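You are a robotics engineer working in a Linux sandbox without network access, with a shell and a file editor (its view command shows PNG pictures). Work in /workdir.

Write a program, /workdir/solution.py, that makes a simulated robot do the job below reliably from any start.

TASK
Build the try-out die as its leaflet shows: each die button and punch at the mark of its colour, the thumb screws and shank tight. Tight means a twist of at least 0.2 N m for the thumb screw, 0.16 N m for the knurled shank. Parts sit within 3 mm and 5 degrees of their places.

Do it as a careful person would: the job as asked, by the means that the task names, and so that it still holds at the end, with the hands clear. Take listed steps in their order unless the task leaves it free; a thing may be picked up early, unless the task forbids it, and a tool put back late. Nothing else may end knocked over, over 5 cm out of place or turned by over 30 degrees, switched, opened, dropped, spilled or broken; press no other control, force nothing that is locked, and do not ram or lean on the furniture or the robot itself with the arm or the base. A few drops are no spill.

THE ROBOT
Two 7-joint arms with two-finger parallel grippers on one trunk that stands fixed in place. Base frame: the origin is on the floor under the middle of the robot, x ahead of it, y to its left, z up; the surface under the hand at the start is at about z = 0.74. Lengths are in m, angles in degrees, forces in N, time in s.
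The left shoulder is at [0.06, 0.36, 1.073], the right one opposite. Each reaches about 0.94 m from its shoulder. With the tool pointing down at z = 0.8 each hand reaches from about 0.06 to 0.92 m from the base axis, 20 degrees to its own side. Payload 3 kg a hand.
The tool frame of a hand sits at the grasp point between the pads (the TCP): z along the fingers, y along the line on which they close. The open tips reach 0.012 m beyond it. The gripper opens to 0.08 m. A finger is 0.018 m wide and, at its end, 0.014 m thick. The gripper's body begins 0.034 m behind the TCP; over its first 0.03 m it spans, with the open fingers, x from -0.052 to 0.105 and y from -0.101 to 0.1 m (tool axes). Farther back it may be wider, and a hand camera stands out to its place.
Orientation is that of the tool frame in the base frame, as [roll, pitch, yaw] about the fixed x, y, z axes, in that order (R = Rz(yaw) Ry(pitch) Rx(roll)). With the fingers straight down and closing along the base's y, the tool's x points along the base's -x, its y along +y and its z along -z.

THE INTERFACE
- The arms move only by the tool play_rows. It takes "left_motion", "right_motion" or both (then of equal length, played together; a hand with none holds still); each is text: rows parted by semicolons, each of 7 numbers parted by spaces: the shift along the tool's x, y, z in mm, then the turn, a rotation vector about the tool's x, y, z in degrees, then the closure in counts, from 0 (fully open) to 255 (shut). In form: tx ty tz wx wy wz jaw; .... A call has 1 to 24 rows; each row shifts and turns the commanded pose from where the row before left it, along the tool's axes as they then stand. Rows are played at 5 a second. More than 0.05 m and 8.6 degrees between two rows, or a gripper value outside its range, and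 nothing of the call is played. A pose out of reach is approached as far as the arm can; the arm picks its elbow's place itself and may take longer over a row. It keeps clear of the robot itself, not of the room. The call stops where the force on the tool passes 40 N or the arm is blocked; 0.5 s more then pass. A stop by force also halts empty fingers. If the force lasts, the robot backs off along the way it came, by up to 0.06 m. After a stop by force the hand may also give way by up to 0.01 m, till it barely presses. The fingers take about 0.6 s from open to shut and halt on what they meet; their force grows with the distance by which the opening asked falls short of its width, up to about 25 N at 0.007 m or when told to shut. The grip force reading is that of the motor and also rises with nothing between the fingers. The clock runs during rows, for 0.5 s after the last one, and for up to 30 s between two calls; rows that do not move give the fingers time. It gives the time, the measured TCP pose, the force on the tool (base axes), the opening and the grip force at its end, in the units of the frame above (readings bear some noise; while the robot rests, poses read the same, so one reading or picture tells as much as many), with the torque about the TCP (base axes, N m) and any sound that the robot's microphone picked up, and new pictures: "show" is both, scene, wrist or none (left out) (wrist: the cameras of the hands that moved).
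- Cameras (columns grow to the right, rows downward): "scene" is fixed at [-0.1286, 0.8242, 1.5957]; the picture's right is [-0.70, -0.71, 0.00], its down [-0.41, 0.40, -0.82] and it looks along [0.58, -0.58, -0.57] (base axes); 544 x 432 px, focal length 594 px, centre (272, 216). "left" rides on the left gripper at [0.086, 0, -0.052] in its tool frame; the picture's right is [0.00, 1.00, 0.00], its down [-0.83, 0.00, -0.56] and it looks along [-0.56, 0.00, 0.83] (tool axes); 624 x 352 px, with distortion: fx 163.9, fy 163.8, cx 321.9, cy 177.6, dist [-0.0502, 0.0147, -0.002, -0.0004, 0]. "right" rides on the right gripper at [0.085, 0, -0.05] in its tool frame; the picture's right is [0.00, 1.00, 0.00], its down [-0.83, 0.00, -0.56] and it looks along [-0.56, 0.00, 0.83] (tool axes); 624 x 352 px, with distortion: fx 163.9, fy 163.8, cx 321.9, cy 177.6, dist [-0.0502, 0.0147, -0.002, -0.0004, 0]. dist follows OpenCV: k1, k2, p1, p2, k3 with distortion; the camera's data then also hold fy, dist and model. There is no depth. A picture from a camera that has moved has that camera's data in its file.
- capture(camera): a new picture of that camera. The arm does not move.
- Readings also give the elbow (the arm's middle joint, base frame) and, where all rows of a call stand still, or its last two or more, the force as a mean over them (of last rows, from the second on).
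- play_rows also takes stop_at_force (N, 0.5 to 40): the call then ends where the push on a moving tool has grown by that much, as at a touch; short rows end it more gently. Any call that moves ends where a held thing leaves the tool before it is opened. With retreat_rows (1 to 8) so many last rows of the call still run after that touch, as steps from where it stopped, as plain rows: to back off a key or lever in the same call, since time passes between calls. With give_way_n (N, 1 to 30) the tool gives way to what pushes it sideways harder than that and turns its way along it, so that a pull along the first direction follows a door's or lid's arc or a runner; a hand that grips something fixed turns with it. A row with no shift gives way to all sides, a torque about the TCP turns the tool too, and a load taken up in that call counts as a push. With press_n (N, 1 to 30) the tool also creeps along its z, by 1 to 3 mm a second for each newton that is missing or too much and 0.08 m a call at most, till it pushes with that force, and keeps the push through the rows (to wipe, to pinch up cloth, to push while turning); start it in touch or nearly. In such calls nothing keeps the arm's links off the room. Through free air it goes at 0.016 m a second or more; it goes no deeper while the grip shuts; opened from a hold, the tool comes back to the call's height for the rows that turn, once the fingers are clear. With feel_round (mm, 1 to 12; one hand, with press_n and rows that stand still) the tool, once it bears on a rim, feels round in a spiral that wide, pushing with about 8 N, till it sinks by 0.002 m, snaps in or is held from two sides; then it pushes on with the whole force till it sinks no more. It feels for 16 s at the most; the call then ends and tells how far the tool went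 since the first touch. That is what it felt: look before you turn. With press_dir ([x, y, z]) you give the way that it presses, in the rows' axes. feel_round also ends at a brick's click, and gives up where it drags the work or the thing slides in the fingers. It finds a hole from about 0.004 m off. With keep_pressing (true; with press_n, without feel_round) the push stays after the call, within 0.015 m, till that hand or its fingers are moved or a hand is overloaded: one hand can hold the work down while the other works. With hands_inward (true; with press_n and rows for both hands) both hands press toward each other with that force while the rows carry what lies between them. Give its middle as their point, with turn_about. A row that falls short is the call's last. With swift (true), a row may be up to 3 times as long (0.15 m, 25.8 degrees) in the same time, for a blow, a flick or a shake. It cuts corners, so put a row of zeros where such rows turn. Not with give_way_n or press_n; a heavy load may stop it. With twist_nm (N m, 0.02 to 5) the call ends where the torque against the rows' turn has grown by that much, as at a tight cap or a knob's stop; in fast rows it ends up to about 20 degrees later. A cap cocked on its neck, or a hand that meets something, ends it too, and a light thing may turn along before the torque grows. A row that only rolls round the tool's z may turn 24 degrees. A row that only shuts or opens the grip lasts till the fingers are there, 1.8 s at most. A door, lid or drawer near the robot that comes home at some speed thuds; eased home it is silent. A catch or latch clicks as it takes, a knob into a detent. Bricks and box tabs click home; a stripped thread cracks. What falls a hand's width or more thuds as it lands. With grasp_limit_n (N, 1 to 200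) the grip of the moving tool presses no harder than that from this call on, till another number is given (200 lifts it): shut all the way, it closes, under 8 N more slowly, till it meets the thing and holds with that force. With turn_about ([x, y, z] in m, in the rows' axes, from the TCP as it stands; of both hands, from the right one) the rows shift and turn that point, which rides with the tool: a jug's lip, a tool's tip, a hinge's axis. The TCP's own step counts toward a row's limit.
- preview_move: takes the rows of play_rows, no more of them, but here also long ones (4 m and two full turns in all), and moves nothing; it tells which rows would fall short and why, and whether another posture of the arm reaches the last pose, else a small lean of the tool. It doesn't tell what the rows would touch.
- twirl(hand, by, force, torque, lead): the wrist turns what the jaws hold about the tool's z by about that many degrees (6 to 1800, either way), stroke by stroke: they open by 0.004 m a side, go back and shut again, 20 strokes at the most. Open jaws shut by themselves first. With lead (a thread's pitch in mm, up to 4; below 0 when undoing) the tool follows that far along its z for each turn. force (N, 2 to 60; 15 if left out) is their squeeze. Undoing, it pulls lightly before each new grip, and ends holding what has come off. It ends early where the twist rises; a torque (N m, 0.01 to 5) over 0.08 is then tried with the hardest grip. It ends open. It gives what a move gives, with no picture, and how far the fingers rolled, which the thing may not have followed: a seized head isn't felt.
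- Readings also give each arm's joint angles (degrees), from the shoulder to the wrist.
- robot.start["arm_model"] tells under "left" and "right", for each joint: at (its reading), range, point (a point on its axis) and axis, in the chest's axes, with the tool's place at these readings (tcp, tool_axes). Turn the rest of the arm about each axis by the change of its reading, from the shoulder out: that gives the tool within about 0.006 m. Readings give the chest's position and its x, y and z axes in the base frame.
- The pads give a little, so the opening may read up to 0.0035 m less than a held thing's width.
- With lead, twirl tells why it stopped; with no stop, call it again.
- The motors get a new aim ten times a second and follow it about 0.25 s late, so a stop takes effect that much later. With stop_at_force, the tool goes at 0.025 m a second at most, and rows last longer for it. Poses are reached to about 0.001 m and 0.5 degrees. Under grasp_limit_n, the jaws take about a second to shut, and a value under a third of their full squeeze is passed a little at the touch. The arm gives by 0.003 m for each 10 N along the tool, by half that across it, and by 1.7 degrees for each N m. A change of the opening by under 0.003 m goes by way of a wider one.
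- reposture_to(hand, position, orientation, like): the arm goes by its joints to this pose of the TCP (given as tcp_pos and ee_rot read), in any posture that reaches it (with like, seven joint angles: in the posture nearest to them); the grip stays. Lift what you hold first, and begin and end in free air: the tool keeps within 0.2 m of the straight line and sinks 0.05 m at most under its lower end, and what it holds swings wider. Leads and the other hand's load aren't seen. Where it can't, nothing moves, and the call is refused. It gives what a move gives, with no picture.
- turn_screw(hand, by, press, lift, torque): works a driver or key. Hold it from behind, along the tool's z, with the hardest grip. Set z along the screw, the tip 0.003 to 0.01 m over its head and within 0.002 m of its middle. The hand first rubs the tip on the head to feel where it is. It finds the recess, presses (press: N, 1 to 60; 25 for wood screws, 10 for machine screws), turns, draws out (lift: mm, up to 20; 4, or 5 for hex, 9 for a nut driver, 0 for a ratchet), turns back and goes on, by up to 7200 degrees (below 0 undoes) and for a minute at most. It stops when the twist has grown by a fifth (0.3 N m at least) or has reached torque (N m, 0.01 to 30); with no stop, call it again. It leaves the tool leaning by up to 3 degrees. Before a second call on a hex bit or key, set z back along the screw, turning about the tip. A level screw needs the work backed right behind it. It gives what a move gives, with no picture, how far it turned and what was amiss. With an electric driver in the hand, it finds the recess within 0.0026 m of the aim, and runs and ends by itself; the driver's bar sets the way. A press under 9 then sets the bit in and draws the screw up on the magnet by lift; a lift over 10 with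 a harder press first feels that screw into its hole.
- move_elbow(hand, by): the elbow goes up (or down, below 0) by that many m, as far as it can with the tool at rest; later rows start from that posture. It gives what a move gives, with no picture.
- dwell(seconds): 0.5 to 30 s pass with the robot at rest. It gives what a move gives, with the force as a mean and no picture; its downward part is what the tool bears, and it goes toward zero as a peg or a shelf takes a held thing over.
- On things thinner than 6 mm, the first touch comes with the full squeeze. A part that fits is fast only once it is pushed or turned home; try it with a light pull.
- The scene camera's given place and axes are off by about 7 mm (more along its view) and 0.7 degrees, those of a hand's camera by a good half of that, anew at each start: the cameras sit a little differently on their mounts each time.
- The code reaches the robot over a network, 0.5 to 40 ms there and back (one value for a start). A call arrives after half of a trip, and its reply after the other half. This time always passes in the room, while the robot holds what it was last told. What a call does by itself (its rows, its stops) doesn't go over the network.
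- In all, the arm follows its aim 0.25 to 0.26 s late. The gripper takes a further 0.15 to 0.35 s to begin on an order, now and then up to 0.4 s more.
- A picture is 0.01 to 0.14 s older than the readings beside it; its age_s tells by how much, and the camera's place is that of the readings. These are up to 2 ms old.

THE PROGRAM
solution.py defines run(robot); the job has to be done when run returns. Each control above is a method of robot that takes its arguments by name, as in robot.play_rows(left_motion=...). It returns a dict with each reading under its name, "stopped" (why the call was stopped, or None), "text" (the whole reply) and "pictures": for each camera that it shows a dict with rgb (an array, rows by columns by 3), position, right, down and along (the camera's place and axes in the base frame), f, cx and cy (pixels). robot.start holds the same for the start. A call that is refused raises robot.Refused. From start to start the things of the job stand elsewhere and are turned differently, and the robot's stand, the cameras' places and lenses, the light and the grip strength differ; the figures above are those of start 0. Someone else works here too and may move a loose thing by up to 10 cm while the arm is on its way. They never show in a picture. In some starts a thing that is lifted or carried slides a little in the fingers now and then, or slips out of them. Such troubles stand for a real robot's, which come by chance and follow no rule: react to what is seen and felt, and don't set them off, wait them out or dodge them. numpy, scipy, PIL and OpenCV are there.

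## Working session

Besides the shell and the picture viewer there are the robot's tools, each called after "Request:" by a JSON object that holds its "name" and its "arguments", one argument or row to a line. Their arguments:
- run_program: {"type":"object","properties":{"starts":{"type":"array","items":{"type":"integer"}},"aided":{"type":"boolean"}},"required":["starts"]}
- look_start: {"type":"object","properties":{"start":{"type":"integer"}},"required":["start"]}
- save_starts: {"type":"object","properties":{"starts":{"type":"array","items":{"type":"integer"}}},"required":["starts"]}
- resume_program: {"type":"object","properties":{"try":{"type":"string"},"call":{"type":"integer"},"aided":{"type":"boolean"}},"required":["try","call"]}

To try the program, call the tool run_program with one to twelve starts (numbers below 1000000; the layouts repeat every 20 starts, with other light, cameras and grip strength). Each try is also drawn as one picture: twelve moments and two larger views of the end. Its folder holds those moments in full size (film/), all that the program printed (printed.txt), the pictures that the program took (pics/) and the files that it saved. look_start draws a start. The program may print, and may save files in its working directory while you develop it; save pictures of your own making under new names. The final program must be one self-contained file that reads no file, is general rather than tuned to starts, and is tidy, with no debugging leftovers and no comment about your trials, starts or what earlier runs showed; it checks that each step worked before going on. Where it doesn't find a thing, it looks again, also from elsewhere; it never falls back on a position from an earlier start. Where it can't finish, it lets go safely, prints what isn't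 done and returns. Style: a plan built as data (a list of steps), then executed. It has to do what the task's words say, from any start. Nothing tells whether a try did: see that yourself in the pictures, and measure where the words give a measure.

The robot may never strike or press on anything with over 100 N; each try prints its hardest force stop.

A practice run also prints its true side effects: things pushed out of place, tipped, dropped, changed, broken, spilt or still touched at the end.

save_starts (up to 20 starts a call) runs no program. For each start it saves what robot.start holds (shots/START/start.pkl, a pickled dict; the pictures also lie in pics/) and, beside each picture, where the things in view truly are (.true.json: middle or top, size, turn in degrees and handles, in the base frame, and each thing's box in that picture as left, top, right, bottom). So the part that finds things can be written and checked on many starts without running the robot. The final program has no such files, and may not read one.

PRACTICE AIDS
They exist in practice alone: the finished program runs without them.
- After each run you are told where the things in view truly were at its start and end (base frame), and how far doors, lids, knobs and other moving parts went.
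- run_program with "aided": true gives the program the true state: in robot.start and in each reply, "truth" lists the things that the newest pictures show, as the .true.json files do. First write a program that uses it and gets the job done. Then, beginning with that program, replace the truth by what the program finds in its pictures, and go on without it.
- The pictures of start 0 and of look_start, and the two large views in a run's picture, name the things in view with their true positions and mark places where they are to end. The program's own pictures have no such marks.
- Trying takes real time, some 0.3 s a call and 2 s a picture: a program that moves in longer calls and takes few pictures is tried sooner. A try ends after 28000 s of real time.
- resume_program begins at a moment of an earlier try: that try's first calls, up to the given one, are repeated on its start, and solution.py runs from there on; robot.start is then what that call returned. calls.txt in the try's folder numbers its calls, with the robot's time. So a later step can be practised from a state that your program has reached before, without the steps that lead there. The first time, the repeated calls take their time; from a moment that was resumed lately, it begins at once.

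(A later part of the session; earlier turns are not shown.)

```bash
cd /workdir; wc -l src/*.py; cat /tmp/train_g.txt | tail -5; ls -la data/*.net; ps aux | grep train | head -3
```

```text
   285 src/10_geometry.py
    97 src/20_things.py
   318 src/30_vision.py
   141 src/40_arm.py
   231 src/50_scene.py
   463 src/60_planning.py
   427 src/70_job.py
   314 src/90_network.py
  2276 total
bash: line 273: setsid: command not found
-rw-r--r-- 1 agent agent  59018 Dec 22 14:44 data/a.net
-rw-r--r-- 1 agent agent  59018 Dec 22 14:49 data/a1.net
-rw-r--r-- 1 agent agent  49971 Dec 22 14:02 data/b.net
-rw-r--r-- 1 agent agent  59018 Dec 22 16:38 data/c.net
-rw-r--r-- 1 agent agent 137427 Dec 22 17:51 data/d.net
-rw-r--r-- 1 agent agent 137427 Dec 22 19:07 data/e.net
-rw-r--r-- 1 agent agent 137427 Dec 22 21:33 data/f.net
agent    25450  0.0  0.0   4320  2636 ?        S    01:26   0:00 grep train
```

```bash
cd /workdir; cat src/70_job.py
```

```text
# ------------------------------------------------------------------ the job

@dataclasses.dataclass(frozen=True)
class Seat:
    """Where a part belongs, in mm on the part that carries it."""

    kind: Kind
    carrier: Kind
    x: float
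    z: float
    slide: float  # how far it goes down from where it first engages
    fall: float   # how much of that it may go by itself
    thread: float = 0  # how far it is then screwed in

    def pose(self, scene):
        return next(body.pose for body in scene.die if body.kind is self.carrier) @ frame((self.x * MM, 0, self.z * MM))

    def target(self, scene):
        return Target.at(Body(self.kind, self.pose(scene)), self.slide * MM, self.fall * MM)

    def holds(self, part, scene):
        """Whether that part sits here, the right way round."""
        poses = self.target(scene).poses
        off = part.middle - apply(poses[0], part.shape.middle)
        off[2] -= np.clip(off[2], -self.thread * MM, 0)
        turned, tilted = (min(angle_between(part.pose[:3, axis], pose[:3, axis]) for pose in poses) for axis in (0, 2))
        return norm(off) < 2.8 * MM and (tilted < 10 if self.kind.is_round else max(turned, tilted) < 3)


class Job:
    """The robot at work. Each step checks its outcome and raises Trouble where that is not right."""

    def __init__(self, robot):
        self.robot, self.arms = robot, [Arm(robot, "left"), Arm(robot, "right")]
        self.scene = None
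        self.glances = []   # the first views, in which the bench is sought
        self.fitted = {}    # the part in each seat
        self.sought = 0     # how many parts were still missing after the last search
        self.origin = None  # where the part in the hand came from

    # moving

    def travel(self, arm, target):
        """Brings a hand to a pose through free air, once the other one is out of the way."""
        if target is not arm.rest:
            self.rest([other for other in self.arms if other is not arm])
            if abs(arm.joints[2]) > 75 and not arm.load:
                with contextlib.suppress(Trouble):
                    self.rest([arm])
                if arm.pose[2, 3] > arm.rest[2, 3] - 0.08:
                    arm.untwist()
        arm.move(*route(arm, target, self.scene), pace=0.012 if arm.load else 0.03)
        if arm.stopped:
            raise Trouble(arm.stopped)
        arm.raise_elbow()
        arm.settle(target, 4 * MM)
        if mismatch(arm.pose, target) > 8 * MM:
            raise Trouble(f"the {arm.name} hand fell short")

    def rest(self, arms=None):
        for arm in arms or self.arms:
            if not arm.at_rest:
                self.travel(arm, arm.rest)

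    def back_off(self, arm):
        """Lifts a hand out from among the things, by the way that keeps it clearest of them."""
        directions = UP, -arm.pose[:3, 2], UP - arm.pose[:3, 2], UP - self.scene.bench.pose[:3, 0]
        shifts = [0 * UP] + [unit(direction) * run for run in (0.02, 0.04, 0.07, 0.11) for direction in directions]
        ways = [np.array([arm.pose, *along_lines([arm.pose, shifted(arm.pose, shift)], 8 * MM, 8)]) for shift in shifts]
        bodies = self.scene.bodies()
        costs = [np.minimum(crowding(hand(arm.width), way, bodies, True)[1:], 15).sum() / 3 + 20 * norm(shift)
                 for way, shift in zip(ways, shifts)]
        costs += trouble_at(arm, hand(OPEN, 2.5) + hand(arm.width, 2.5), np.array([way[-1] for way in ways]), bodies)
        if np.argmin(costs) and not arm.at_rest:
            arm.play(ways[np.argmin(costs)][1:])

    # looking

    def look_from(self, stations):
        """A view from each of these places over the bench, with the camera turned by the angle given with it."""
        bench, views = self.scene.bench.pose, []
        for arm, (place, yaw) in itertools.product(self.arms, stations):
            eye = apply(bench, place)
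            if arm is min(self.arms, key=lambda arm: arm.distance(eye)):
                poses = np.array([frame(eye, bench[:3, :3]) @ turn("z", angle) for angle in (yaw, -yaw, 0)])
                poses = np.concatenate([poses, shifted(poses, UP * 0.04)]) @ DOWN @ frame(-arm.camera.mount[:3, 3])
                for pose in poses[trouble_at(arm, hand(OPEN, 2.5), poses, self.scene.bodies()) < 3][:1]:
                    arm.grip(OPEN)
                    self.travel(arm, pose)
                    views.append(arm.look())
        return views

    def overview(self, scatter=0.0):
        """Views of the whole bench, from over its front edge and from over its middle."""
        shift = DICE.uniform(-scatter, scatter, 3) * (0.5, 1, 0.2)
        front = [(shift + (-0.21, y, 0.21), yaw) for y, yaw in zip(np.arange(-0.5, 0.51, 0.2), itertools.cycle((-25, 25)))]
        middle = [(shift + (0, y, 0.23), -90 if y > 0.05 else 90) for y in np.arange(0.58, -0.5, -0.145)]
        return self.look_from(front + middle)

    def look_at(self, place, count=3):
        """Close views of a place, each from another side."""
        arm, views = min(self.arms, key=lambda arm: max(arm.distance(place), 0.7) + 0.08 * arm.at_rest), []
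        arm.grip(OPEN)
        for _ in range(count):
            self.travel(arm, viewpoint(arm, place, self.scene, views))
            views.append(arm.look())
        return views

    def survey(self):
        """Finds the bench roughly, then from nearer to its ends, and then all that is on it."""
        for arm in self.arms:
            if self.glances and not self.scene:
                arm.move(nudged(arm.pose, step_between(arm.pose, arm.rest) / 3), stop_at_force=10)
        self.glances += [arm.look() for arm in self.arms]
        self.scene = Scene(self.glances)
        self.scene = Scene(self.glances + self.look_from([((-0.25, y, 0.3), 0) for y in (0.35, -0.35)]))
        views = self.overview()
        self.scene.find_fixtures(views)
        self.scene.find_parts(views)

    def inspect(self, kind, near):
        """The loose part of this kind that is nearest to a place, just seen close up, and the views of it."""
        scene = self.scene
        for _ in range(4):
            self.sought = min(self.sought, scene.missing)
            if scene.missing > self.sought or all(part.kind is not kind for part in scene.loose):
                views = self.overview(0.07)
                scene.find_die(views)
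                scene.find_parts(views)
                self.sought = scene.missing
            known = [part for part in scene.loose if part.kind is kind]
            if not known:
                break
            expected = min(known, key=lambda part: norm(part.middle - near))
            views = self.look_at(expected.sight)
            if scene.die[0].distance(expected.middle) < 0.1 and norm((expected.middle - scene.die[0].middle)[:2]) < 0.11:
                scene.find_die(views)
            scene.find_parts(views, expected.middle, 0.12)
            for part in sorted(scene.loose, key=lambda part: norm(part.middle - expected.middle)):
                if part.kind is kind and part not in known and norm(part.middle - expected.middle) < 0.04:
                    return part, views
            scene.loose = [part for part in scene.loose if part is not expected]
        raise Trouble(f"no {kind.name} is to be seen")

    # handling

    def forget_snags(self):
        for arm in self.arms:
            arm.snags.clear()

    def take(self, part, views, transfer):
        """Grips a part, after a last look at it, and lifts it."""
        arm, scene = transfer.arm, self.scene
        arm.grip(transfer.opening)
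        self.travel(arm, shifted(transfer.grasp, transfer.way_in[-1]))
        view, before = arm.look(), part.middle
        if likeness(part, [Backdrop(view, scene.bodies(but=[part]))]) < -0.05:
            raise Trouble(f"the {part.kind.name} is no longer where it was")
        align([([part], freedom(1, 1))], [*views, view, view], scene.bodies(), (2, 1.5))
        grasp = shifted(transfer.grasp, part.middle - before)
        way = [shifted(grasp, shift) for shift in transfer.way_in]
        arm.settle(way[-1], 1.2 * MM)
        arm.snags.append(grasp)
        arm.move(*way[-2::-1], grasp, pace=5 * MM, stop_at_force=8)
        if not arm.stopped:
            arm.settle(grasp, 0.8 * MM)
        if mismatch(arm.pose, grasp) > 3 * MM:
            raise Trouble(f"something is in the way of the fingers at the {part.kind.name}")
        arm.grip(0)
        if not -3.5 * MM < arm.width - transfer.width < (2 if part.kind.is_round else 0.8) * MM:
            arm.grip(transfer.opening)
            raise Trouble(f"the fingers did not close on the {part.kind.name}")
        offset = (inverse(arm.pose) @ grasp)[:3, 3] * (1, 0, 1)
        arm.load = Body(part.kind, shifted(transfer.hold, offset))
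        self.origin = Target.at(part, transfer.way_out[-1][2] - 0.015, 5 * MM)
        scene.loose.remove(part)
        self.forget_snags()
        arm.move(*(shifted(grasp, shift) for shift in transfer.way_out), pace=4 * MM)
        if arm.stopped:
            arm.snags.append(grasp)
            raise Trouble(arm.stopped)
        self.check_load(arm)

    def check_load(self, arm):
        """Looks whether the part has slid in the fingers, and if so how it sits now. Gives the view."""
        view, seen = arm.look(), arm.held
        if seen.kind.is_round:
            free, slides = freedom(0.1, 0.1, 1), np.outer((-3, -6), UP)
        else:
            free = freedom(1, 0.2, 1, 0.3, 2, 0.2, arm.pose[:3, :3])
            slides = np.outer((-12, -8, -4, 4, 8, 12), arm.pose[:3, 0])
        lock_on([seen], free, [view], [], [shifted(seen.pose, slide * MM) for slide in slides])
        ends = [seen.shape.low * UP, seen.shape.high * UP] if seen.kind.is_round else [seen.shape.low, seen.shape.high]
        if norm(apply(seen.pose, ends) - apply(arm.held.pose, ends)).max() > 2.5 * MM:
            arm.load.pose = inverse(arm.pose) @ seen.pose
        return view

    def lower(self, arm, goal, slide, fall):
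        """Lowers the held part to a pose, feeling round where it stays on a rim. Tells whether it got there."""
        tool = shifted(goal @ inverse(arm.load.pose), UP * fall)
        arm.settle(shifted(tool, UP * (slide - fall + 3 * MM)))
        aim, spirals = tool, [4, 8, 8] if slide else []
        while True:
            start = arm.pose
            arm.move(shifted(aim, UP * (tool[2, 3] - aim[2, 3] - 0.5 * MM)), pace=2 * MM, give_way_n=2, stop_at_force=10)
            if arm.pose[2, 3] < tool[2, 3] + 2 * MM:
                return norm((arm.pose - tool)[:2, 3]) < 12 * MM
            if arm.pose[2, 3] > start[2, 3] - MM:
                if not spirals:
                    return False
                if arm.pose[2, 3] > tool[2, 3] + slide - fall - 3 * MM and norm((arm.pose - tool)[:2, 3]) > 2 * MM:
                    arm.move(shifted(arm.pose, UP * 3 * MM), shifted(tool, UP * (arm.pose - tool)[2, 3] + UP * 2 * MM))
                arm.play([arm.pose] * 5, press_n=8, feel_round=spirals.pop(0), press_dir=(-arm.pose[2, :3]).tolist())
            aim = arm.pose

    def let_go(self, arm, goal):
        """Opens the fingers a little and lifts them off the part, which is then expected at that pose."""
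        part, arm.load = arm.held, None
        arm.grip(min(arm.width + 10 * MM, OPEN))
        self.scene.loose.append(part)
        self.back_off(arm)
        part.pose = goal

    def put(self, arm, place):
        """Brings the held part to a seat or to another target, and lets it go there."""
        scene, name, on_die = self.scene, arm.load.kind.name, isinstance(place, Seat)
        for _ in range(3):
            target = place.target(scene) if on_die else place
            cost, index, fall = plan_release(arm, arm.load.pose, arm.width, target, scene.bodies())
            if cost >= BLOCKED:
                raise Trouble(f"there is no room to put the {name} down as it is held")
            above = shifted(target.poses[index], UP * (target.slide + 0.015))
            self.travel(arm, above @ inverse(arm.load.pose))
            view = self.check_load(arm)
            if on_die:
                scene.confirm_die(view, arm.held)
                target = place.target(scene)
            if mismatch(above, arm.held.pose) < 8 * MM:
                if self.lower(arm, target.poses[index], target.slide, fall) or not target.slide or place is self.origin:
                    return self.let_go(arm, target.poses[index])
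                arm.move(shifted(arm.pose, UP * (view.tool - arm.pose)[2, 3]), pace=4 * MM, give_way_n=2)
        raise Trouble(f"the {name} does not go in")

    def push(self, part, transfer):
        """Pushes a part along with the shut fingers."""
        arm, start, (shift,) = transfer.arm, transfer.grasp, transfer.way_out
        arm.grip(0)
        self.travel(arm, shifted(start, transfer.way_in[-1]))
        arm.snags.append(start)
        arm.settle(start, 1.2 * MM)
        if not arm.stopped:
            arm.move(shifted(start, shift), shifted(start, shift - unit(shift) * 4 * MM), pace=3 * MM, stop_at_force=15)
            part.pose = shifted(part.pose, (arm.pose - start)[:3, 3] * (1, 1, 0))
            self.forget_snags()
        self.back_off(arm)
        arm.grip(0.02)

    def advance(self, part, views, seat=None, detours=0, waiting=()):
        """Takes a part to its seat, else to an open place, else pushes it free; or first puts aside what is in the way.

        detours: how often it has been moved already. waiting: the parts that this one is in the way of.
        """
        scene = self.scene
        goals = [(0, seat.target(scene))] if seat else []
        goals += [(7 + 2 * detours, target) for target in resting_places(part, scene, waiting)]
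        others = [other for other in scene.loose if other not in (part, *waiting) and len(waiting) < 2]
        tidied = scene.bodies(but=[part, *others]) + [Body(other.kind, other.pose, movable=True) for other in others]
        for plan, aim, bodies in (plan_best, goals, scene.bodies(but=[part])), (plan_best, goals, tidied), (plan_push, scene, tidied):
            transfer = plan(self.arms, part, aim, bodies)
            if transfer.cost >= BLOCKED:
                continue
            for other in in_the_way(transfer, others) if bodies is tidied else []:
                return self.advance(*self.inspect(other.kind, other.middle), waiting=(part, *waiting))
            if not transfer.target:
                return self.push(part, transfer)
            if bodies is not tidied:
                self.take(part, views, transfer)
                return self.put(transfer.arm, seat if seat and transfer.target is goals[0][1] else transfer.target)
        raise Trouble(f"the {part.kind.name} can neither be gripped nor pushed free")

    # the steps

    def draw_shoe(self):
        """Draws the shoe by its posts to where the hands that bring the parts reach it well."""
        scene, shoe = self.scene, self.scene.die[0]
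        for _ in range(3):
            if not (drag := plan_drag(self.arms, scene)):
                return
            post, shift = drag
            grasps, bodies = shifted(SPINS @ DOWN, apply(shoe.pose, post + UP * 0.085)), scene.bodies(but=[shoe])
            costs = np.array([trouble_at(arm, hand(0.03, 2), grasps, bodies)
                              + trouble_at(arm, hand(0.03, 2), shifted(grasps, shift), bodies)
                              + np.abs(grasps[:, :3, 0] @ unit(shift)) + norm(grasps[:, :3, 0] - arm.pose[:3, 0]) / 5
                              for arm in self.arms])
            if costs.min() >= BLOCKED:
                return
            arm, grasp = self.arms[costs.min(1).argmin()], grasps[costs.min(0).argmin()]
            self.travel(arm, shifted(grasp, UP * 0.05))
            scene.find_die([arm.look()])
            top = apply(shoe.pose, post + UP * 0.085)
            if norm(top - grasp[:3, 3]) < 5 * MM:
                arm.grip(0.03)
                arm.move(frame(top, grasp[:3, :3]), pace=5 * MM, stop_at_force=10)
                arm.grip(0)
                if arm.width > 8 * MM:
                    for by in UP * 7 * MM, shift / 2, shift / 2, -UP * 6 * MM:
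                        if not arm.stopped:
                            arm.move(shifted(arm.pose, by), pace=5 * MM)
                    shoe.pose = shifted(shoe.pose, (arm.pose[:3, 3] - top) * (1, 1, 0))
                arm.grip(0.03)
                arm.move(shifted(arm.pose, UP * 0.06), pace=0.01)
            scene.find_die(self.look_at(shoe.sight))

    def fit(self, seat):
        """Goes on till a part is seen to sit in its seat."""
        scene = self.scene
        for detours in range(8):
            part, views = self.inspect(seat.kind, seat.pose(scene)[:3, 3])
            if not seat.holds(part, scene):
                self.advance(part, views, seat, detours)
                part = scene.loose[-1]
                if part.kind is not seat.kind or not seat.holds(part, scene):
                    continue
                views = self.look_at(part.sight)
                scene.find_die(views)
                part.pose = seat.pose(scene) @ turn("z", heading((inverse(seat.pose(scene)) @ part.pose)[:, 0]))
                if not scene.went_down(part, views):
                    continue
            scene.loose.remove(part)
            scene.die.append(part)
            level = seat.pose(scene)[2, 3]
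            level = np.clip(part.pose[2, 3], level - seat.thread * MM, level)
            part.pose = frame((*part.middle[:2], level)) @ turn("z", heading(part.pose[:, 0]))
            self.fitted[seat] = part
            return
        raise Trouble(f"the {seat.kind.name} does not come to sit in its place")

    def tighten(self, seat, lead, tight):
        """Twirls a threaded part in till the twist is well over what counts as tight, and looks whether it is down."""
        if seat not in self.fitted:
            self.fit(seat)
        scene, part = self.scene, self.fitted[seat]
        top = np.r_[seat.pose(scene)[:2, 3], part.hull[:, 2].max()]
        grasps = shifted(SPINS @ DOWN, top - UP * 2 * MM)
        costs = np.array([trouble_at(arm, hand(0.036), grasps, scene.bodies()) + 10 * arm.distance(top)
                          + np.abs(arm.linkage.solve(grasps)[0][:, 6] + 45) / 60 for arm in self.arms])
        arm, grasp = self.arms[costs.min(1).argmin()], grasps[costs.min(0).argmin()]
        self.travel(arm, shifted(grasp, UP * 0.03))
        arm.grip(0.036)
        arm.settle(grasp)
        twist = max((arm.twirl(1.5 * tight, lead) for _ in range(5) if not arm.stopped), default=0)
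        self.back_off(arm)
        views = self.look_at(top)
        scene.find_die(views)
        before, part.pose = part.pose, shifted(seat.pose(scene), -UP * seat.thread * MM)
        if twist < 1.15 * tight or not scene.went_down(part, views):
            part.pose = before
            scene.die.remove(part)
            scene.loose.append(self.fitted.pop(seat))
            raise Trouble(f"the {part.kind.name} is not tight")

    def recover(self):
        """Puts down what a hand still holds, gets the hands clear and looks where the die stands."""
        calm = contextlib.suppress(Trouble, self.robot.Refused)
        for arm in self.arms:
            for target in [self.origin, *resting_places(arm.held, self.scene)] if arm.load else []:
                with calm:
                    if arm.load and not arm.is_shut:
                        self.put(arm, target)
            with calm:
                if arm.load and not arm.is_shut:
                    arm.move(shifted(arm.pose, UP * (BENCH_Z - arm.pose[2, 3])), pace=4 * MM, stop_at_force=8)
            with calm:
                if arm.load:
                    self.let_go(arm, shifted(arm.held.pose, UP * (BENCH_Z + 0.02 - arm.held.middle[2])))
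                elif self.scene:
                    self.back_off(arm)
        with calm:
            if self.scene and self.scene.die:
                self.scene.find_die(self.look_at(self.scene.die[0].sight, 2))

    def attempt(self, step):
        for _ in range(8):
            try:
                step.action(self, *step.arguments)
                return True
            except (Trouble, self.robot.Refused) as trouble:
                print(f"{step.name}: {trouble}")
                self.recover()
        return False


Step = collections.namedtuple("Step", "name action arguments", defaults=[()])

SCREW_SEATS = [Seat(SCREW, TOP_PLATE, x, -2, 18, 6, 6) for x in SCREW_HOLES]
SHANK_SEAT = Seat(SHANK, TOP_PLATE, 0, 19, 7, 1, 3)
SEATS = [
    *(Seat(kind, SHOE, x, 14, 8, 4) for kind, x in zip(BUTTONS, STATIONS)),
    *(Seat(COLLAR, SHOE, x, 22, 82, 48) for x in POSTS),
    Seat(GUIDE_PLATE, SHOE, 0, 38, 66, 12),
    *(Seat(SPRING, SHOE, x, 48, 56, 20) for x in POSTS),
    Seat(PUNCH_PLATE, SHOE, 0, 78, 26, 2),
    *(Seat(kind, GUIDE_PLATE, x, 1.5, 51, 8) for kind, x in zip(PUNCHES, STATIONS)),
    Seat(TOP_PLATE, PUNCH_PLATE, 0, 12, 8, 2),
    *SCREW_SEATS,
]
PLAN = [
    Step("find the parts", Job.survey),
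    Step("bring the die shoe within reach", Job.draw_shoe),
    *(Step(f"fit the {seat.kind.name}", Job.fit, (seat,)) for seat in SEATS),
    *(Step("tighten the thumb screw", Job.tighten, (seat, 1.0, 0.2)) for seat in SCREW_SEATS),
    Step("fit the knurled shank", Job.fit, (SHANK_SEAT,)),
    Step("tighten the knurled shank", Job.tighten, (SHANK_SEAT, 1.25, 0.16)),
    Step("take the hands away", Job.rest),
]


def run(robot):
    job = Job(robot)
    for index, step in enumerate(PLAN):
        if not job.attempt(step):
            print("Not done: " + "; ".join(step.name for step in PLAN[index:-1]))
            job.attempt(PLAN[-1])
            return
    print("The die is built.")
```

```bash
cd /workdir; cat src/60_planning.py
```

```text
# ------------------------------------------------------------------ choosing grips, views and ways

BLOCKED = 100.0  # the cost of what cannot be done
DICE = np.random.default_rng(0)
SPINS = np.array([turn("z", angle) for angle in range(0, 360, 15)])


def cheapest(costs, further_costs):
    """The least total cost and its index. The further costs are dear to work out, so only those that matter are."""
    order, best = np.argsort(costs), (BLOCKED, 0)
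    for first in range(0, len(order), 48):
        indices = order[first:first + 48]
        if costs[indices[0]] >= min(best[0] - 0.1, BLOCKED):
            break
        best = min(best, *zip(costs[indices] + further_costs(indices), indices))
    return best


def hand(opening, caution=1.0, closing=0.0):
    """The pieces of a hand in the tool's frame, each with the room that it wants."""
    jaws = fingers(round(opening / MM), round(closing / MM))
    return [(Body(jaws, np.eye(4)), 5 * MM * caution), (Body(PALM, np.eye(4)), 10 * MM * caution)]


def crowding(pieces, poses, bodies, leaving=False):
    """For each pose: what it costs that the pieces which ride on it come near the bodies.

    When leaving, nothing is too near that is no nearer than at the first pose.
    """
    costs = np.zeros(len(poses))
    for body, (piece, room) in itertools.product(bodies, pieces):
        free = costs < BLOCKED
        if not free.any():
            break
        gaps = body.gaps(piece.shape, poses[free] @ piece.pose, room)
        least = min(room / 8, 1.25 * MM, gaps[0] - MM / 2 if leaving else room)
        costs[free] += 3 * (1 - np.maximum(gaps, 0) / room) ** 2 + (5 if body.movable else BLOCKED) * (gaps < least)
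    return costs


def strain(arm, poses, bodies, leaving=False):
    """For each tool pose: what it costs that a joint comes near its limit, or the wrist or forearm near the bodies."""
    joints, slack = arm.linkage.solve(poses)
    _, pivots, axes = arm.linkage.forward(joints)
    elbow, wrist, across = pivots[:, 3], pivots[:, 5], 0.06 * axes[:, 5]
    balls = np.stack([wrist + share * (elbow - wrist) + side * across for share in (0, 0.3, 0.6) for side in (-1, 1)], 1)
    gaps = np.min([body.distance(balls, 0.1).min(1) for body in bodies], 0) - 0.06
    least_slack, least_gap = (np.clip(slack[0] - 5, -40, 4), min(gaps[0] - MM, 0)) if leaving else (4, 0)
    return (3 * np.clip(1 - slack / 25, 0, 1) ** 2 + 3 * (1 - gaps / 0.04) ** 2
            + BLOCKED * ((slack < least_slack) | (gaps < least_gap)))


def trouble_at(arm, pieces, poses, bodies, leaving=False):
    costs = crowding(pieces, poses, bodies, leaving)
    if np.any(costs < BLOCKED):
        costs[costs < BLOCKED] += strain(arm, poses[costs < BLOCKED], bodies, leaving)
    return costs


def trouble_along(arm, pieces, poses, shifts, bodies):
    """For each pose: the worst trouble at any of these shifts from it."""
    costs = np.zeros(len(poses))
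    for shift in shifts:
        free = costs < BLOCKED
        costs[free] = np.maximum(costs[free], trouble_at(arm, pieces, shifted(poses, shift)[free], bodies))
    return costs


def snag_cost(arms, poses):
    """For each tool pose: what it costs to be like those at which a hand has got stuck."""
    snags = [snag @ spin for arm in arms for snag in arm.snags for spin in SPINS[::12]]
    return sum(45 * np.maximum(1 - norm(((poses - snag) * (0.5, 0.5, 0.5, 20)).reshape(-1, 16)), 0) for snag in snags)


def lean_cost(poses):
    lean = np.degrees(np.arccos(np.clip(-poses[:, 2, 2], -1, 1)))
    return lean / 40 + BLOCKED * (lean > 95)


def way_cost(arm, places, scene):
    """What a metre of way costs at these places. A part is best carried low, and away from the front edge."""
    return 5 + 30 * bool(arm.load) * (places[:, 2] - BENCH_Z) / np.clip(scene.from_front_edge(places) + 0.02, 0.02, 0.17)


def low_way(arm, direct, pieces, scene):
    """Knots for the cheapest way through a lattice of poses beside and above those of a direct way."""
    cells = lattice(range(len(direct)), range(-5, 6), range(9)).reshape(-1, 3).astype(int)
    aside = turn("z", heading((direct[-1] - direct[0])[:, 3]))[:3, 1]
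    poses = shifted(direct[cells[:, 0]], np.outer(cells[:, 1] * 0.025, aside))
    poses[:, 2, 3] = direct[:, 2, 3].min() + cells[:, 2] * 0.02
    places, bodies = poses[:, :3, 3], scene.bodies()
    bodies += [Body(BERTH, frame((*part.middle[:2], BENCH_Z)), movable=True) for part in scene.loose if part.kind in PUNCHES]
    costs = way_cost(arm, places, scene) + 40 * trouble_at(arm, pieces, poses, bodies)
    a, b = KDTree(cells).query_pairs(1, p=np.inf, output_type="ndarray").T
    links = sparse.csr_matrix(((costs[a] + costs[b]) * (norm(places[a] - places[b]) + 3 * MM), (a, b)), (len(cells),) * 2)
    first, last = (np.argmin(norm((poses - end).reshape(-1, 16))) for end in direct[[0, -1]])
    onward, way = sparse.csgraph.dijkstra(links, False, last, return_predecessors=True)[1], [first]
    while way[-1] != last:
        way.append(onward[way[-1]])
    return poses[way[1:-1]]


def route(arm, target, scene):
    """Knots for a clear way to a pose, with the wrist turning the way round that it can go."""
    start, bodies, ends = arm.pose, scene.bodies(), np.array([arm.pose, target])[:, :3, 3]
    shares = np.linspace(0, 1, 7 + 2 * int(norm(ends[1] - ends[0]) / 0.08))[:, None]
    direct = np.array([nudged(start, step_between(start, target) * share) for share in shares])
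    by_joints = arm.linkage.forward(arm.joints + shares * (arm.linkage.solve([target])[0] - arm.joints))[0]
    if np.degrees(norm(step_between(direct[len(shares) // 2], by_joints[len(shares) // 2])[3:])) > 25:
        direct[1:-1, :3, :3] = by_joints[1:-1, :3, :3]
    pieces = hand(max(arm.width, arm.opening), 3) + ([(arm.load, 15 * MM)] if arm.load else [])
    depths, to_level = np.maximum(scene.from_front_edge(ends), 0), ends[:, 2].max() - ends[:, 2]
    usual = [np.outer(rises, UP) + np.outer(np.clip(depths, *lane) - depths, scene.bench.pose[:3, 0])
             for lane in ((0, 1), (0, 0.17), (0, 0.08), (0.12, 1))
             for rises in [(0, 0)] + [to_level + rise for rise in (0, 0.02, 0.045, 0.07, 0.1, 0.15)]]
    swerves = DICE.uniform((-0.25, -0.12, 0), (0.04, 0.12, 0.2), (150, 2, 3)) @ scene.bench.pose[:3, :3].T
    ways = [(extra, shifted(direct, first + shares * (last - first)))
            for extra, shifts in ((0, np.unique(usual, axis=0)), (12, swerves)) for first, last in shifts]
    if arm.load and arm.load.kind.is_round and norm(ends[1] - ends[0]) > 0.05:
        ways.append((-5, low_way(arm, direct, pieces, scene)))
    options, best = [], (np.inf, None)
    for extra, knots in ways:
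        places = np.vstack([ends[0], knots[:, :3, 3], ends[1]])
        cost = extra + norm(np.diff(places, axis=0)) @ way_cost(arm, (places[1:] + places[:-1]) / 2, scene)
        options.append((cost, [*knots, target]))
    for cost, knots in sorted(options, key=lambda option: option[0]):
        if cost < best[0]:
            troubles = trouble_at(arm, pieces, np.array([start, *along_lines([start, *knots], 0.012, 6)]), bodies, True)
            troubles = np.maximum(troubles[2:-1] - min(troubles[0], troubles[-1], 3), 0)
            if (worst := troubles.max(initial=0)) < BLOCKED / 2:
                best = min(best, (cost + worst + troubles.sum() / 2, knots), key=lambda option: option[0])
    if best[1] is None:
        raise Trouble(f"the {arm.name} hand finds no clear way")
    return best[1]


def viewpoint(arm, place, scene, earlier):
    """A tool pose from which the camera sees a place close up, and from another side than in the earlier views."""
    offsets = lattice((-0.03, 0.02, 0.07), (-0.07, 0, 0.07), (0.05, 0.07, 0.09, 0.115, 0.15, 0.2)).reshape(-1, 3)
    turns = np.concatenate([SPINS @ DOWN @ turn("y", lean) for lean in (0, -25, 25)])
    poses = shifted(turns[:, None] @ np.array([frame(-offset) for offset in offsets]), place).reshape(-1, 4, 4)
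    eye = arm.camera.mount[:3, 3]
    sights, bodies = apply(poses, [eye])[:, 0] - place, scene.bodies()
    costs = norm(sights) / 0.04 + 2 * lean_cost(poses) + norm(poses[:, :3, 0] - arm.pose[:3, 0])
    costs += DICE.uniform(0, 0.5, len(poses))
    costs += 4 * np.tile(fingers(round(arm.opening / MM)).shape.hit(eye, offsets - eye, 12 * MM) < 1, len(turns))
    for body in bodies:
        if body.distance(place) > 3 * MM:
            costs += 4 * (body.hit(place, unit(sights), 2 * MM) < norm(sights))
    for view in earlier:
        costs += 6 * np.maximum(1 - norm(unit(sights) - unit(view.eye - place)) / 0.7, 0)
    bodies.insert(0, Body(CLUTTER, scene.bench.pose))
    cost, index = cheapest(costs, lambda indices: trouble_at(arm, hand(arm.opening, 3), poses[indices], bodies))
    if cost >= BLOCKED:
        raise Trouble(f"the {arm.name} hand finds no place to look from")
    return poses[index]


@functools.cache
def holds(kind):
    """The ways to hold a part: its poses in the tool's frame, the widths between the pads, and the costs."""
    shape, found = kind.shape, []
    layers = shape.rounds[:, 2:] * (1, 1, 2) if kind.is_round else [(*shape.boxes[0, 2], shape.size[1])]
    pitches, depths = range(-170, 181, 10) if kind.is_round else range(-30, 31, 10), np.array([0, 3, 5, 7, 8.5, 10]) * MM
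    for height, pitch, depth in itertools.product(np.array(kind.grips) * MM, pitches, depths):
        low, high, width = next(layer for layer in layers if layer[0] < height < layer[1])
        pose = frame(UP * depth) @ turn("y", pitch) @ DOWN @ frame(-UP * height)
        x, _, z = apply(pose, lattice(np.linspace(-3, 3, 7) * MM, [0], spread(low, high, MM / 2)).reshape(-1, 3)).T
        on_pad = (np.abs(x) < 9 * MM) & (z > -7 * MM) & (z < 12 * MM)
        share, hull = on_pad.mean() * max((high - low) / (13 * MM), 1), apply(pose, shape.hull)
        if (share > 0.28 and PALM.shape.distance(hull).min() > 3 * MM
                and fingers(round(width / MM) + 1).shape.distance(hull).min() > 0):
            shallowness = 6 * max(1 - share, 0) + 200 * max(z[on_pad].min() + 2 * MM, 0)
            found.append((pose, width, shallowness + 30 * abs(shape.high[2] - 6 * MM - height) * kind.is_round))
    if kind.is_round:
        for aside, depth, end in itertools.product((-6, 0, 6), (3, 6, 8.5, 10, 11.5), (-90, 90)):
            pose = frame((aside * MM, 0, depth * MM)) @ DOWN @ turn("x", end) @ frame(-shape.middle)
            found.append((pose, shape.size[2], 3 + (depth + abs(aside)) / 4))
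    if len(shape.marks):
        found += [(pose @ turn("z", 180), width, cost) for pose, width, cost in found]
    return [np.array(column) for column in zip(*found)]


def likenesses(kind):
    """The turns that leave a part as it was."""
    turns = SPINS if kind.is_round else SPINS[:1] if len(kind.shape.marks) else SPINS[::12]
    over = frame(kind.shape.middle) @ turn("y", 180) @ frame(-kind.shape.middle)
    return np.concatenate([turns, over @ turns]) if kind.ends_alike else turns


@dataclasses.dataclass
class Target:
    """Where a part may be put: its poses, what each costs, how far it slides in and how far it may be let fall."""

    poses: np.ndarray
    costs: np.ndarray
    slide: float = 0.0
    fall: float = 0.0

    @classmethod
    def at(cls, part, slide, fall):
        poses = part.pose @ likenesses(part.kind)
        return cls(poses, np.zeros(len(poses)), slide, fall)


def plan_release(arm, hold, width, target, bodies):
    """The cheapest way to put down what is held so: the cost, which pose, and how far above it is let go."""
    falls = np.unique(np.linspace(0, target.fall, 5 + int(target.fall / 0.012)))
    tools = target.poses @ inverse(hold)
    poses = np.concatenate([shifted(tools, UP * fall) for fall in falls])
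    costs = np.add.outer(2 * falls / (target.fall + 5 * MM), target.costs + lean_cost(tools)).ravel()
    pieces = hand(width + 10 * MM, 1, 9 * MM)

    def further_costs(indices):
        totals = trouble_at(arm, pieces, poses[indices], bodies)
        free = totals < BLOCKED
        totals[free] += trouble_at(arm, pieces, shifted(tools[indices[free] % len(tools)], UP * (target.slide + 0.025)), bodies)
        return totals

    cost, index = cheapest(costs, further_costs)
    return cost, index % len(tools), falls[index // len(tools)]


def sweep(pose, shifts):
    """Poses on the way from a pose through these shifts from it."""
    return np.array([pose, *along_lines([pose, *(shifted(pose, shift) for shift in shifts)], 6 * MM, 8)])


def ways_in_and_out(arm, grasp, load, opening, bodies):
    """The cost, and the shifts from a grasp by which the open hand comes and by which it leaves with the part.

    The way is straight up where that is clear, else out from under what is over it.
    """
    resting = Body(load.kind, grasp @ load.pose)
    gaps = {body: body.gaps(resting.shape, resting.pose[None], 0.02)[0] for body in bodies}
    near = [body for body in bodies if gaps[body] < 0.02]
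    heights = np.arange(0.03, 0.1, 0.01)
    lifted = crowding([(load, 10 * MM)], np.array([shifted(grasp, UP * height) for height in heights]), near)
    rise = UP * heights[np.argmin(lifted + 20 * heights)]
    directions = (turn("z", heading(grasp[:3, 1])) @ SPINS[::3])[:, :3, 0]
    sideways = [UP * 5 * MM + direction * run for run in (0.015, 0.035, 0.06) for direction in directions]
    for cost, way_out in [(0, [rise])] + [(1 + 20 * norm(side), [UP * 5 * MM, side, side + rise]) for side in sideways]:
        poses = sweep(grasp, way_out)
        poses[:, 2, 3] = np.maximum(poses[:, 2, 3], grasp[2, 3] + 4 * MM)
        if (all(body.movable or body.gaps(load.shape, poses @ load.pose, MM).min() > min(gaps[body], 0) - 1.5 * MM
                for body in bodies) and crowding(hand(opening), poses, bodies).max() < BLOCKED):
            for way_in in [rise], way_out:
                if crowding(hand(opening), sweep(grasp, way_in), [resting, *bodies]).max() < BLOCKED:
                    return cost + trouble_at(arm, hand(opening), poses[-1:], bodies)[0], way_in, way_out
    return BLOCKED, [], []


@dataclasses.dataclass
class Transfer:
    """How a part is to be taken up and where it is to go; with no target, how it is to be pushed."""

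    cost: float = BLOCKED
    arm: Arm = None
    grasp: np.ndarray = None  # the tool's pose
    hold: np.ndarray = None   # the part's pose in the tool's frame
    width: float = 0.0
    opening: float = 0.0
    way_in: list = None       # shifts from the grasp, the nearest first
    way_out: list = None
    target: Target = None


def grasps_of(part):
    """The tool poses in which a part can be gripped where it is, which hold each one gives, and the costs."""
    turns, (poses, _, costs) = likenesses(part.kind), holds(part.kind)
    if part.kind.is_round and 3 < part.tilt < 177:
        turns = turn("z", heading(part.pose[2])) @ np.concatenate([turns, turns @ turn("z", 7.5)])
    grasps = (part.pose @ turns[:, None] @ inverse(poses)).reshape(-1, 4, 4)
    ways, slopes = np.arange(len(grasps)) % len(poses), np.abs(grasps[:, 2, 1])
    return grasps, ways, costs[ways] + lean_cost(grasps) + 6 * slopes + BLOCKED * (slopes > 0.6)


def plan_transfer(arms, part, target, bodies):
    """The cheapest way to take a part from where it is to a target."""
    (poses, widths, _), (grasps, ways, costs), best = holds(part.kind), grasps_of(part), Transfer()
    costs += snag_cost(arms, grasps)
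    least = np.array([np.min(target.costs + lean_cost(target.poses @ inverse(hold))) for hold in poses])
    release_cost = functools.cache(lambda arm, way: plan_release(arm, poses[way], widths[way], target, bodies)[0])
    lifts_tried = 0

    def worth_trying():
        """The cost under which an option may still win; the longer the search, the more it has to promise."""
        effort = release_cost.cache_info().currsize / 25 * (best.cost < BLOCKED) + (lifts_tried / 30) ** 3
        return best.cost - 0.3 - effort

    order = np.argsort(costs + least[ways])
    arms = [arm for arm in arms if max(arm.distance(part.middle), arm.distance(target.poses[:, :3, 3]).min()) < 0.92]
    for indices, arm in itertools.product(np.split(order, range(200, len(order), 200)), arms):
        indices = indices[costs[indices] + least[ways[indices]] < worth_trying()]
        options = []
        for width, (closing, extra) in itertools.product(np.unique(widths[ways[indices]]), ((14 * MM, 0), (7 * MM, 0.8))):
            some = indices[widths[ways[indices]] == width]
            totals = costs[some] + extra + trouble_at(arm, hand(width + closing, 1, closing), grasps[some], bodies)
            options += zip(totals, some, itertools.repeat(width + closing))
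        for cost, index, opening in sorted(options):
            way = ways[index]
            if cost + least[way] < worth_trying() and cost + release_cost(arm, way) < best.cost - 0.1:
                lifts_tried += 1
                lift_cost, *paths = ways_in_and_out(arm, grasps[index], Body(part.kind, poses[way]), opening, bodies)
                if (total := cost + release_cost(arm, way) + lift_cost) < best.cost:
                    best = Transfer(total, arm, grasps[index], poses[way], widths[way], opening, *paths, target)
    return best


def plan_best(arms, part, goals, bodies):
    """The cheapest transfer to one of several targets, each given with what it costs in itself."""
    best = Transfer()
    for extra, target in goals:
        if extra + 3 < best.cost:
            transfer = plan_transfer(arms, part, target, bodies)
            best = min(best, dataclasses.replace(transfer, cost=transfer.cost + extra), key=lambda option: option.cost)
    return best


def in_the_way(transfer, parts):
    """Those of the parts that the hand would meet in a transfer."""
    poses = np.concatenate([sweep(transfer.grasp, shifts) for shifts in (transfer.way_in, transfer.way_out)])
    pieces = hand(transfer.opening, 1, transfer.opening - transfer.width)
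    return [part for part in parts if crowding(pieces, poses, [part]).max() > 2.5]


def resting_places(part, scene, avoid=()):
    """Targets at which a part can be put down in the open, well away from the parts to avoid."""
    kind, tray, bodies = part.kind, scene.fixtures[0], scene.bodies(but=[part])
    on_tray = lattice(spread(-85, 85, 20), spread(-105, 105, 20), [12]).reshape(-1, 3)
    spots = np.vstack([scene.grid(0.02, [0]).reshape(-1, 3), apply(tray.pose, np.vstack([on_tray, TRAY_TOPS]) * MM)])
    inside, height = scene.from_edges(spots), spots[:, 2] - BENCH_Z

    def room(above):
        """How far each spot is from the nearest thing that rises by more than this over it."""
        nearest = np.full(len(spots), 0.12)
        for body in bodies:
            for point in body.hull:
                nearest = np.where(point[2] > spots[:, 2] + above, np.minimum(nearest, norm((spots - point)[:, :2])), nearest)
            nearest[body.distance(spots + UP * above) < 0] = 0
        return nearest

    foot_room, away = room(3 * MM), norm((spots - part.middle)[:, :2])
    costs = 40 * np.maximum(0.06 - foot_room, 0) + 30 * (0.12 - room(0.04)) + DICE.uniform(0, 0.5, len(spots))
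    costs += 2 * norm(spots - scene.die[0].middle) + 2 * away
    costs += BLOCKED * ((foot_room < kind.shape.reach + 5 * MM) | (away < 0.02))
    costs += sum(60 * np.maximum(0.14 - norm(spots - other.middle), 0) for other in avoid)

    def target(way, extra, groups):
        chosen = [index for group in groups for index in np.argsort(costs + BLOCKED * ~group)[:3] if group[index]]
        base = shifted(way, -apply(way, kind.shape.middle) * (1, 1, 0) - UP * apply(way, kind.shape.hull)[:, 2].min())
        turns = SPINS @ base if abs(way[2, 2]) > 0.9 else (SPINS[::2, None] @ base @ SPINS[::6]).reshape(-1, 4, 4)
        rolls_off = 3 * np.abs(turns[:, :3, 2] @ scene.bench.pose[:3, 1])
        return Target(np.concatenate([shifted(turns, spots[index]) for index in chosen]),
                      np.add.outer(costs[chosen] + extra, rolls_off).ravel())

    if kind.stands:
        yield target(np.eye(4), 0, [(inside > 0.06) & (height < 0.02), (inside > 0.025) & (inside < 0.06), height > 0.02])
    elif part.tilt > 5 or avoid:
        holes, depth = HOLDERS[kind is SCREW]
        empty = [place for place in apply(tray.pose, np.array(holes) * MM)
                 if all(norm((other.middle - place)[:2]) > (0.12 if other in avoid else 0.02) for other in scene.loose)]
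        if empty:
            poses = np.concatenate([shifted(SPINS, place) for place in empty])
            yield Target(poses, np.ones(len(poses)), depth * MM, 12 * MM)
        if part.tilt < 5:
            yield target(np.eye(4), 3, [(inside > 0.1) & (height < 0.02)])
    in_front = (inside > 0.05) & (scene.from_front_edge(spots) < 0.15) & (height < 0.02)
    if kind.is_round:
        yield target(turn("y", kind.lies[0]), 4, [in_front & (inside < 0.075), in_front & (inside > 0.075)])
    if part.tilt > 135:
        yield target(DOWN, 12, [in_front])


def awkwardness(part, shifts, bodies):
    """For each shift of a part: how hard it would then be to grip from above."""
    grasps, ways, costs = grasps_of(part)
    widths = holds(part.kind)[1][ways]
    handy = (costs < BLOCKED) & (lean_cost(grasps) < 0.6) & (np.abs(grasps[:, 2, 1]) < 0.1)
    handy &= apply(grasps, fingers(20).shape.hull[::5])[..., 2].min(1) > part.hull[:, 2].min() + 1.5 * MM
    crown = apply(shifts, part.hull[::4] * (1, 1, 0) + UP * (part.hull[:, 2].min() + 0.045))
    outcomes = 14 - 100 * np.min([body.distance(crown, 0.08) for body in bodies if body.kind is not BENCH], 0).mean(1)
    for width in np.unique(widths[handy]):
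        some = grasps[handy & (widths == width)]
        some = some[np.argsort(DICE.uniform(0, 6 * MM, len(some)) - some[:, 2, 3])[:12]]
        tried = crowding(hand(width + 8 * MM, 2), (shifts[:, None] @ some).reshape(-1, 4, 4), bodies)
        outcomes = np.minimum(outcomes, tried.reshape(len(shifts), -1).min(1) + 100 * (width - widths[handy].min()))
    return outcomes


def push_trouble(arm, starts, shift, bodies):
    """For each tool pose: the worst trouble as the shut fingers come to it along their length and then go on by a shift."""
    ways_in = [-back * starts[:, :3, 2] for back in (0.012, 0.025, 0.037, 0.05)]
    return trouble_along(arm, hand(0), starts, [*np.linspace(0 * shift, shift, 2 + int(norm(shift) / 0.02)), *ways_in], bodies)


def plan_push(arms, part, scene, bodies):
    """The cheapest way to push a part, with the shut fingers, to where it is easier to grip."""
    (foot, top), runs, best = np.sort(part.hull[:, 2])[[0, -1]], np.arange(0.015, 0.15, 0.015), Transfer()
    lengthwise = turn("z", heading(part.pose[:3, 2 * part.kind.is_round]))
    turns = np.concatenate([lengthwise @ SPINS @ DOWN @ turn("y", lean) for lean in (0, -22, 22, -38, 38)])
    levels = foot + 3 * MM, max(top - 8 * MM, foot + 4 * MM)
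    tools, levels, offsets = map(np.array, zip(*itertools.product(turns @ frame(-UP * 12 * MM), levels, (0, -0.4, 0.4))))
    tips = apply(tools, fingers(0).shape.hull[fingers(0).shape.hull[:, 2] > 0])
    tools[:, :3, 3] += part.middle * (1, 1, 0) + np.outer(levels - tips[..., 2].min(1), UP)
    for way, across in (lengthwise @ SPINS[::1 if part.kind.is_round else 12])[:, :3, :2].transpose(0, 2, 1):
        shifts, breadth = np.array([frame(way * run) for run in runs]), np.ptp(part.hull @ across)
        clear = [body.gaps(part.shape, shifts @ shifted(part.pose, UP * 3 * MM), MM) > 0 for body in bodies]
        clear.append(scene.from_edges(part.middle + shifts[:, :3, 3]) > min(scene.from_edges(part.middle) - 5 * MM, 0.05))
        if not len(shifts := shifts[np.cumprod(np.all(clear, 0)) > 0]):
            continue
        outcomes = awkwardness(part, shifts, bodies) + 8 * runs[:len(shifts)]
        faced = np.abs((part.hull - part.middle) @ across - breadth * offsets[:, None]) < 12 * MM
        faced &= part.hull[:, 2] > levels[:, None] - MM
        backs = np.min(np.where(faced, (part.hull - part.middle) @ way, -part.shape.size.min() / 2), 1)
        starts = tools.copy()
        starts[:, :3, 3] += np.outer(backs - np.max(tips @ way, 1) - 4 * MM, way) + np.outer(breadth * offsets, across)
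        costs = lean_cost(starts) + 4 * np.abs(starts[:, :3, 0] @ way * (starts[:, :3, 1] @ way)) + 100 * (levels - foot)
        costs += 2 * abs(way @ lengthwise[:3, 1]) + snag_cost(arms, starts) + DICE.uniform(0, 1)
        costs += (offsets != 0) * (3 if part.kind.is_round and breadth > 0.03 else BLOCKED)
        costs[costs < BLOCKED] += crowding(hand(0), starts[costs < BLOCKED], [part])
        for arm, choice in itertools.product(arms, {np.argmin(outcomes), np.argmax(outcomes < 6), 0}):
            shift = way * (runs[choice] + 4 * MM)
            if outcomes[choice] + costs.min() < best.cost and arm.distance(part.middle) < 0.9:
                cost, index = cheapest(costs + outcomes[choice], lambda some: push_trouble(arm, starts[some], shift, bodies))
                if cost < best.cost:
                    best = Transfer(cost, arm, starts[index], way_in=[-0.05 * starts[index, :3, 2]], way_out=[shift])
    return best


def plan_drag(arms, scene):
    """The post by which the shoe is best drawn, and the shift; None where it stands well enough."""
    shoe, others = scene.die[0], scene.bodies(but=[scene.bench, *scene.die])
    posts = np.outer(POSTS, (MM, 0, 0))

    def stretch(arm, points):
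        return (np.maximum(arm.distance(points) - 0.68, 0) / 0.05) ** 2

    def unhandiness(poses):
        tops = apply(poses, posts)
        reach = [np.min([stretch(arm, part.middle) + stretch(arm, tops if part.kind.is_round else poses[:, None, :3, 3]).max(1)
                         for arm in arms], 0) for part in scene.loose]
        aside = (np.maximum(np.abs(scene.from_front_edge(tops) - 0.12).max(1) - 0.025, 0) / 0.025) ** 2
        rooms = [0.11 if body in scene.loose and (body.tilt > 10 or not body.kind.is_round) else 0.05 for body in others]
        crowded = [((room - body.gaps(SHOE.shape, poses, room)) / 0.035) ** 2 for body, room in zip(others, rooms)]
        return np.mean(reach, 0) + aside + np.sum(crowded, 0)

    best = unhandiness(shoe.pose[None])[0] - 0.6, None
    least_gaps = [body.gaps(SHOE.shape, shoe.pose[None], 0.016)[0] - MM for body in others]
    for post, spin in itertools.product(posts, SPINS):
        poses, stride = [shoe.pose], spin[:3, 0] * 0.015
        for _ in range(10):
            lever, top = poses[-1][:3, :3] @ post, apply(poses[-1], post)
            swivel = np.degrees(np.cross(lever, stride)[2] / (lever @ lever + SHOE_DRAG_RADIUS ** 2))
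            poses.append(frame(top + stride) @ turn("z", swivel) @ frame(-top) @ poses[-1])
        poses = np.array(poses[1:])
        clear = [body.gaps(SHOE.shape, poses, 0.016) > gap for body, gap in zip(others, least_gaps)]
        clear.append(apply(inverse(scene.bench.pose) @ poses, SHOE.shape.hull)[..., 0].min(1) > BENCH.shape.low[0] - 5 * MM)
        for count, cost in enumerate(unhandiness(poses)[np.cumprod(np.all(clear, 0)) > 0], 1):
            best = min(best, (cost + 0.06 * count, (post, stride * count)), key=lambda option: option[0])
    return best[1]
```

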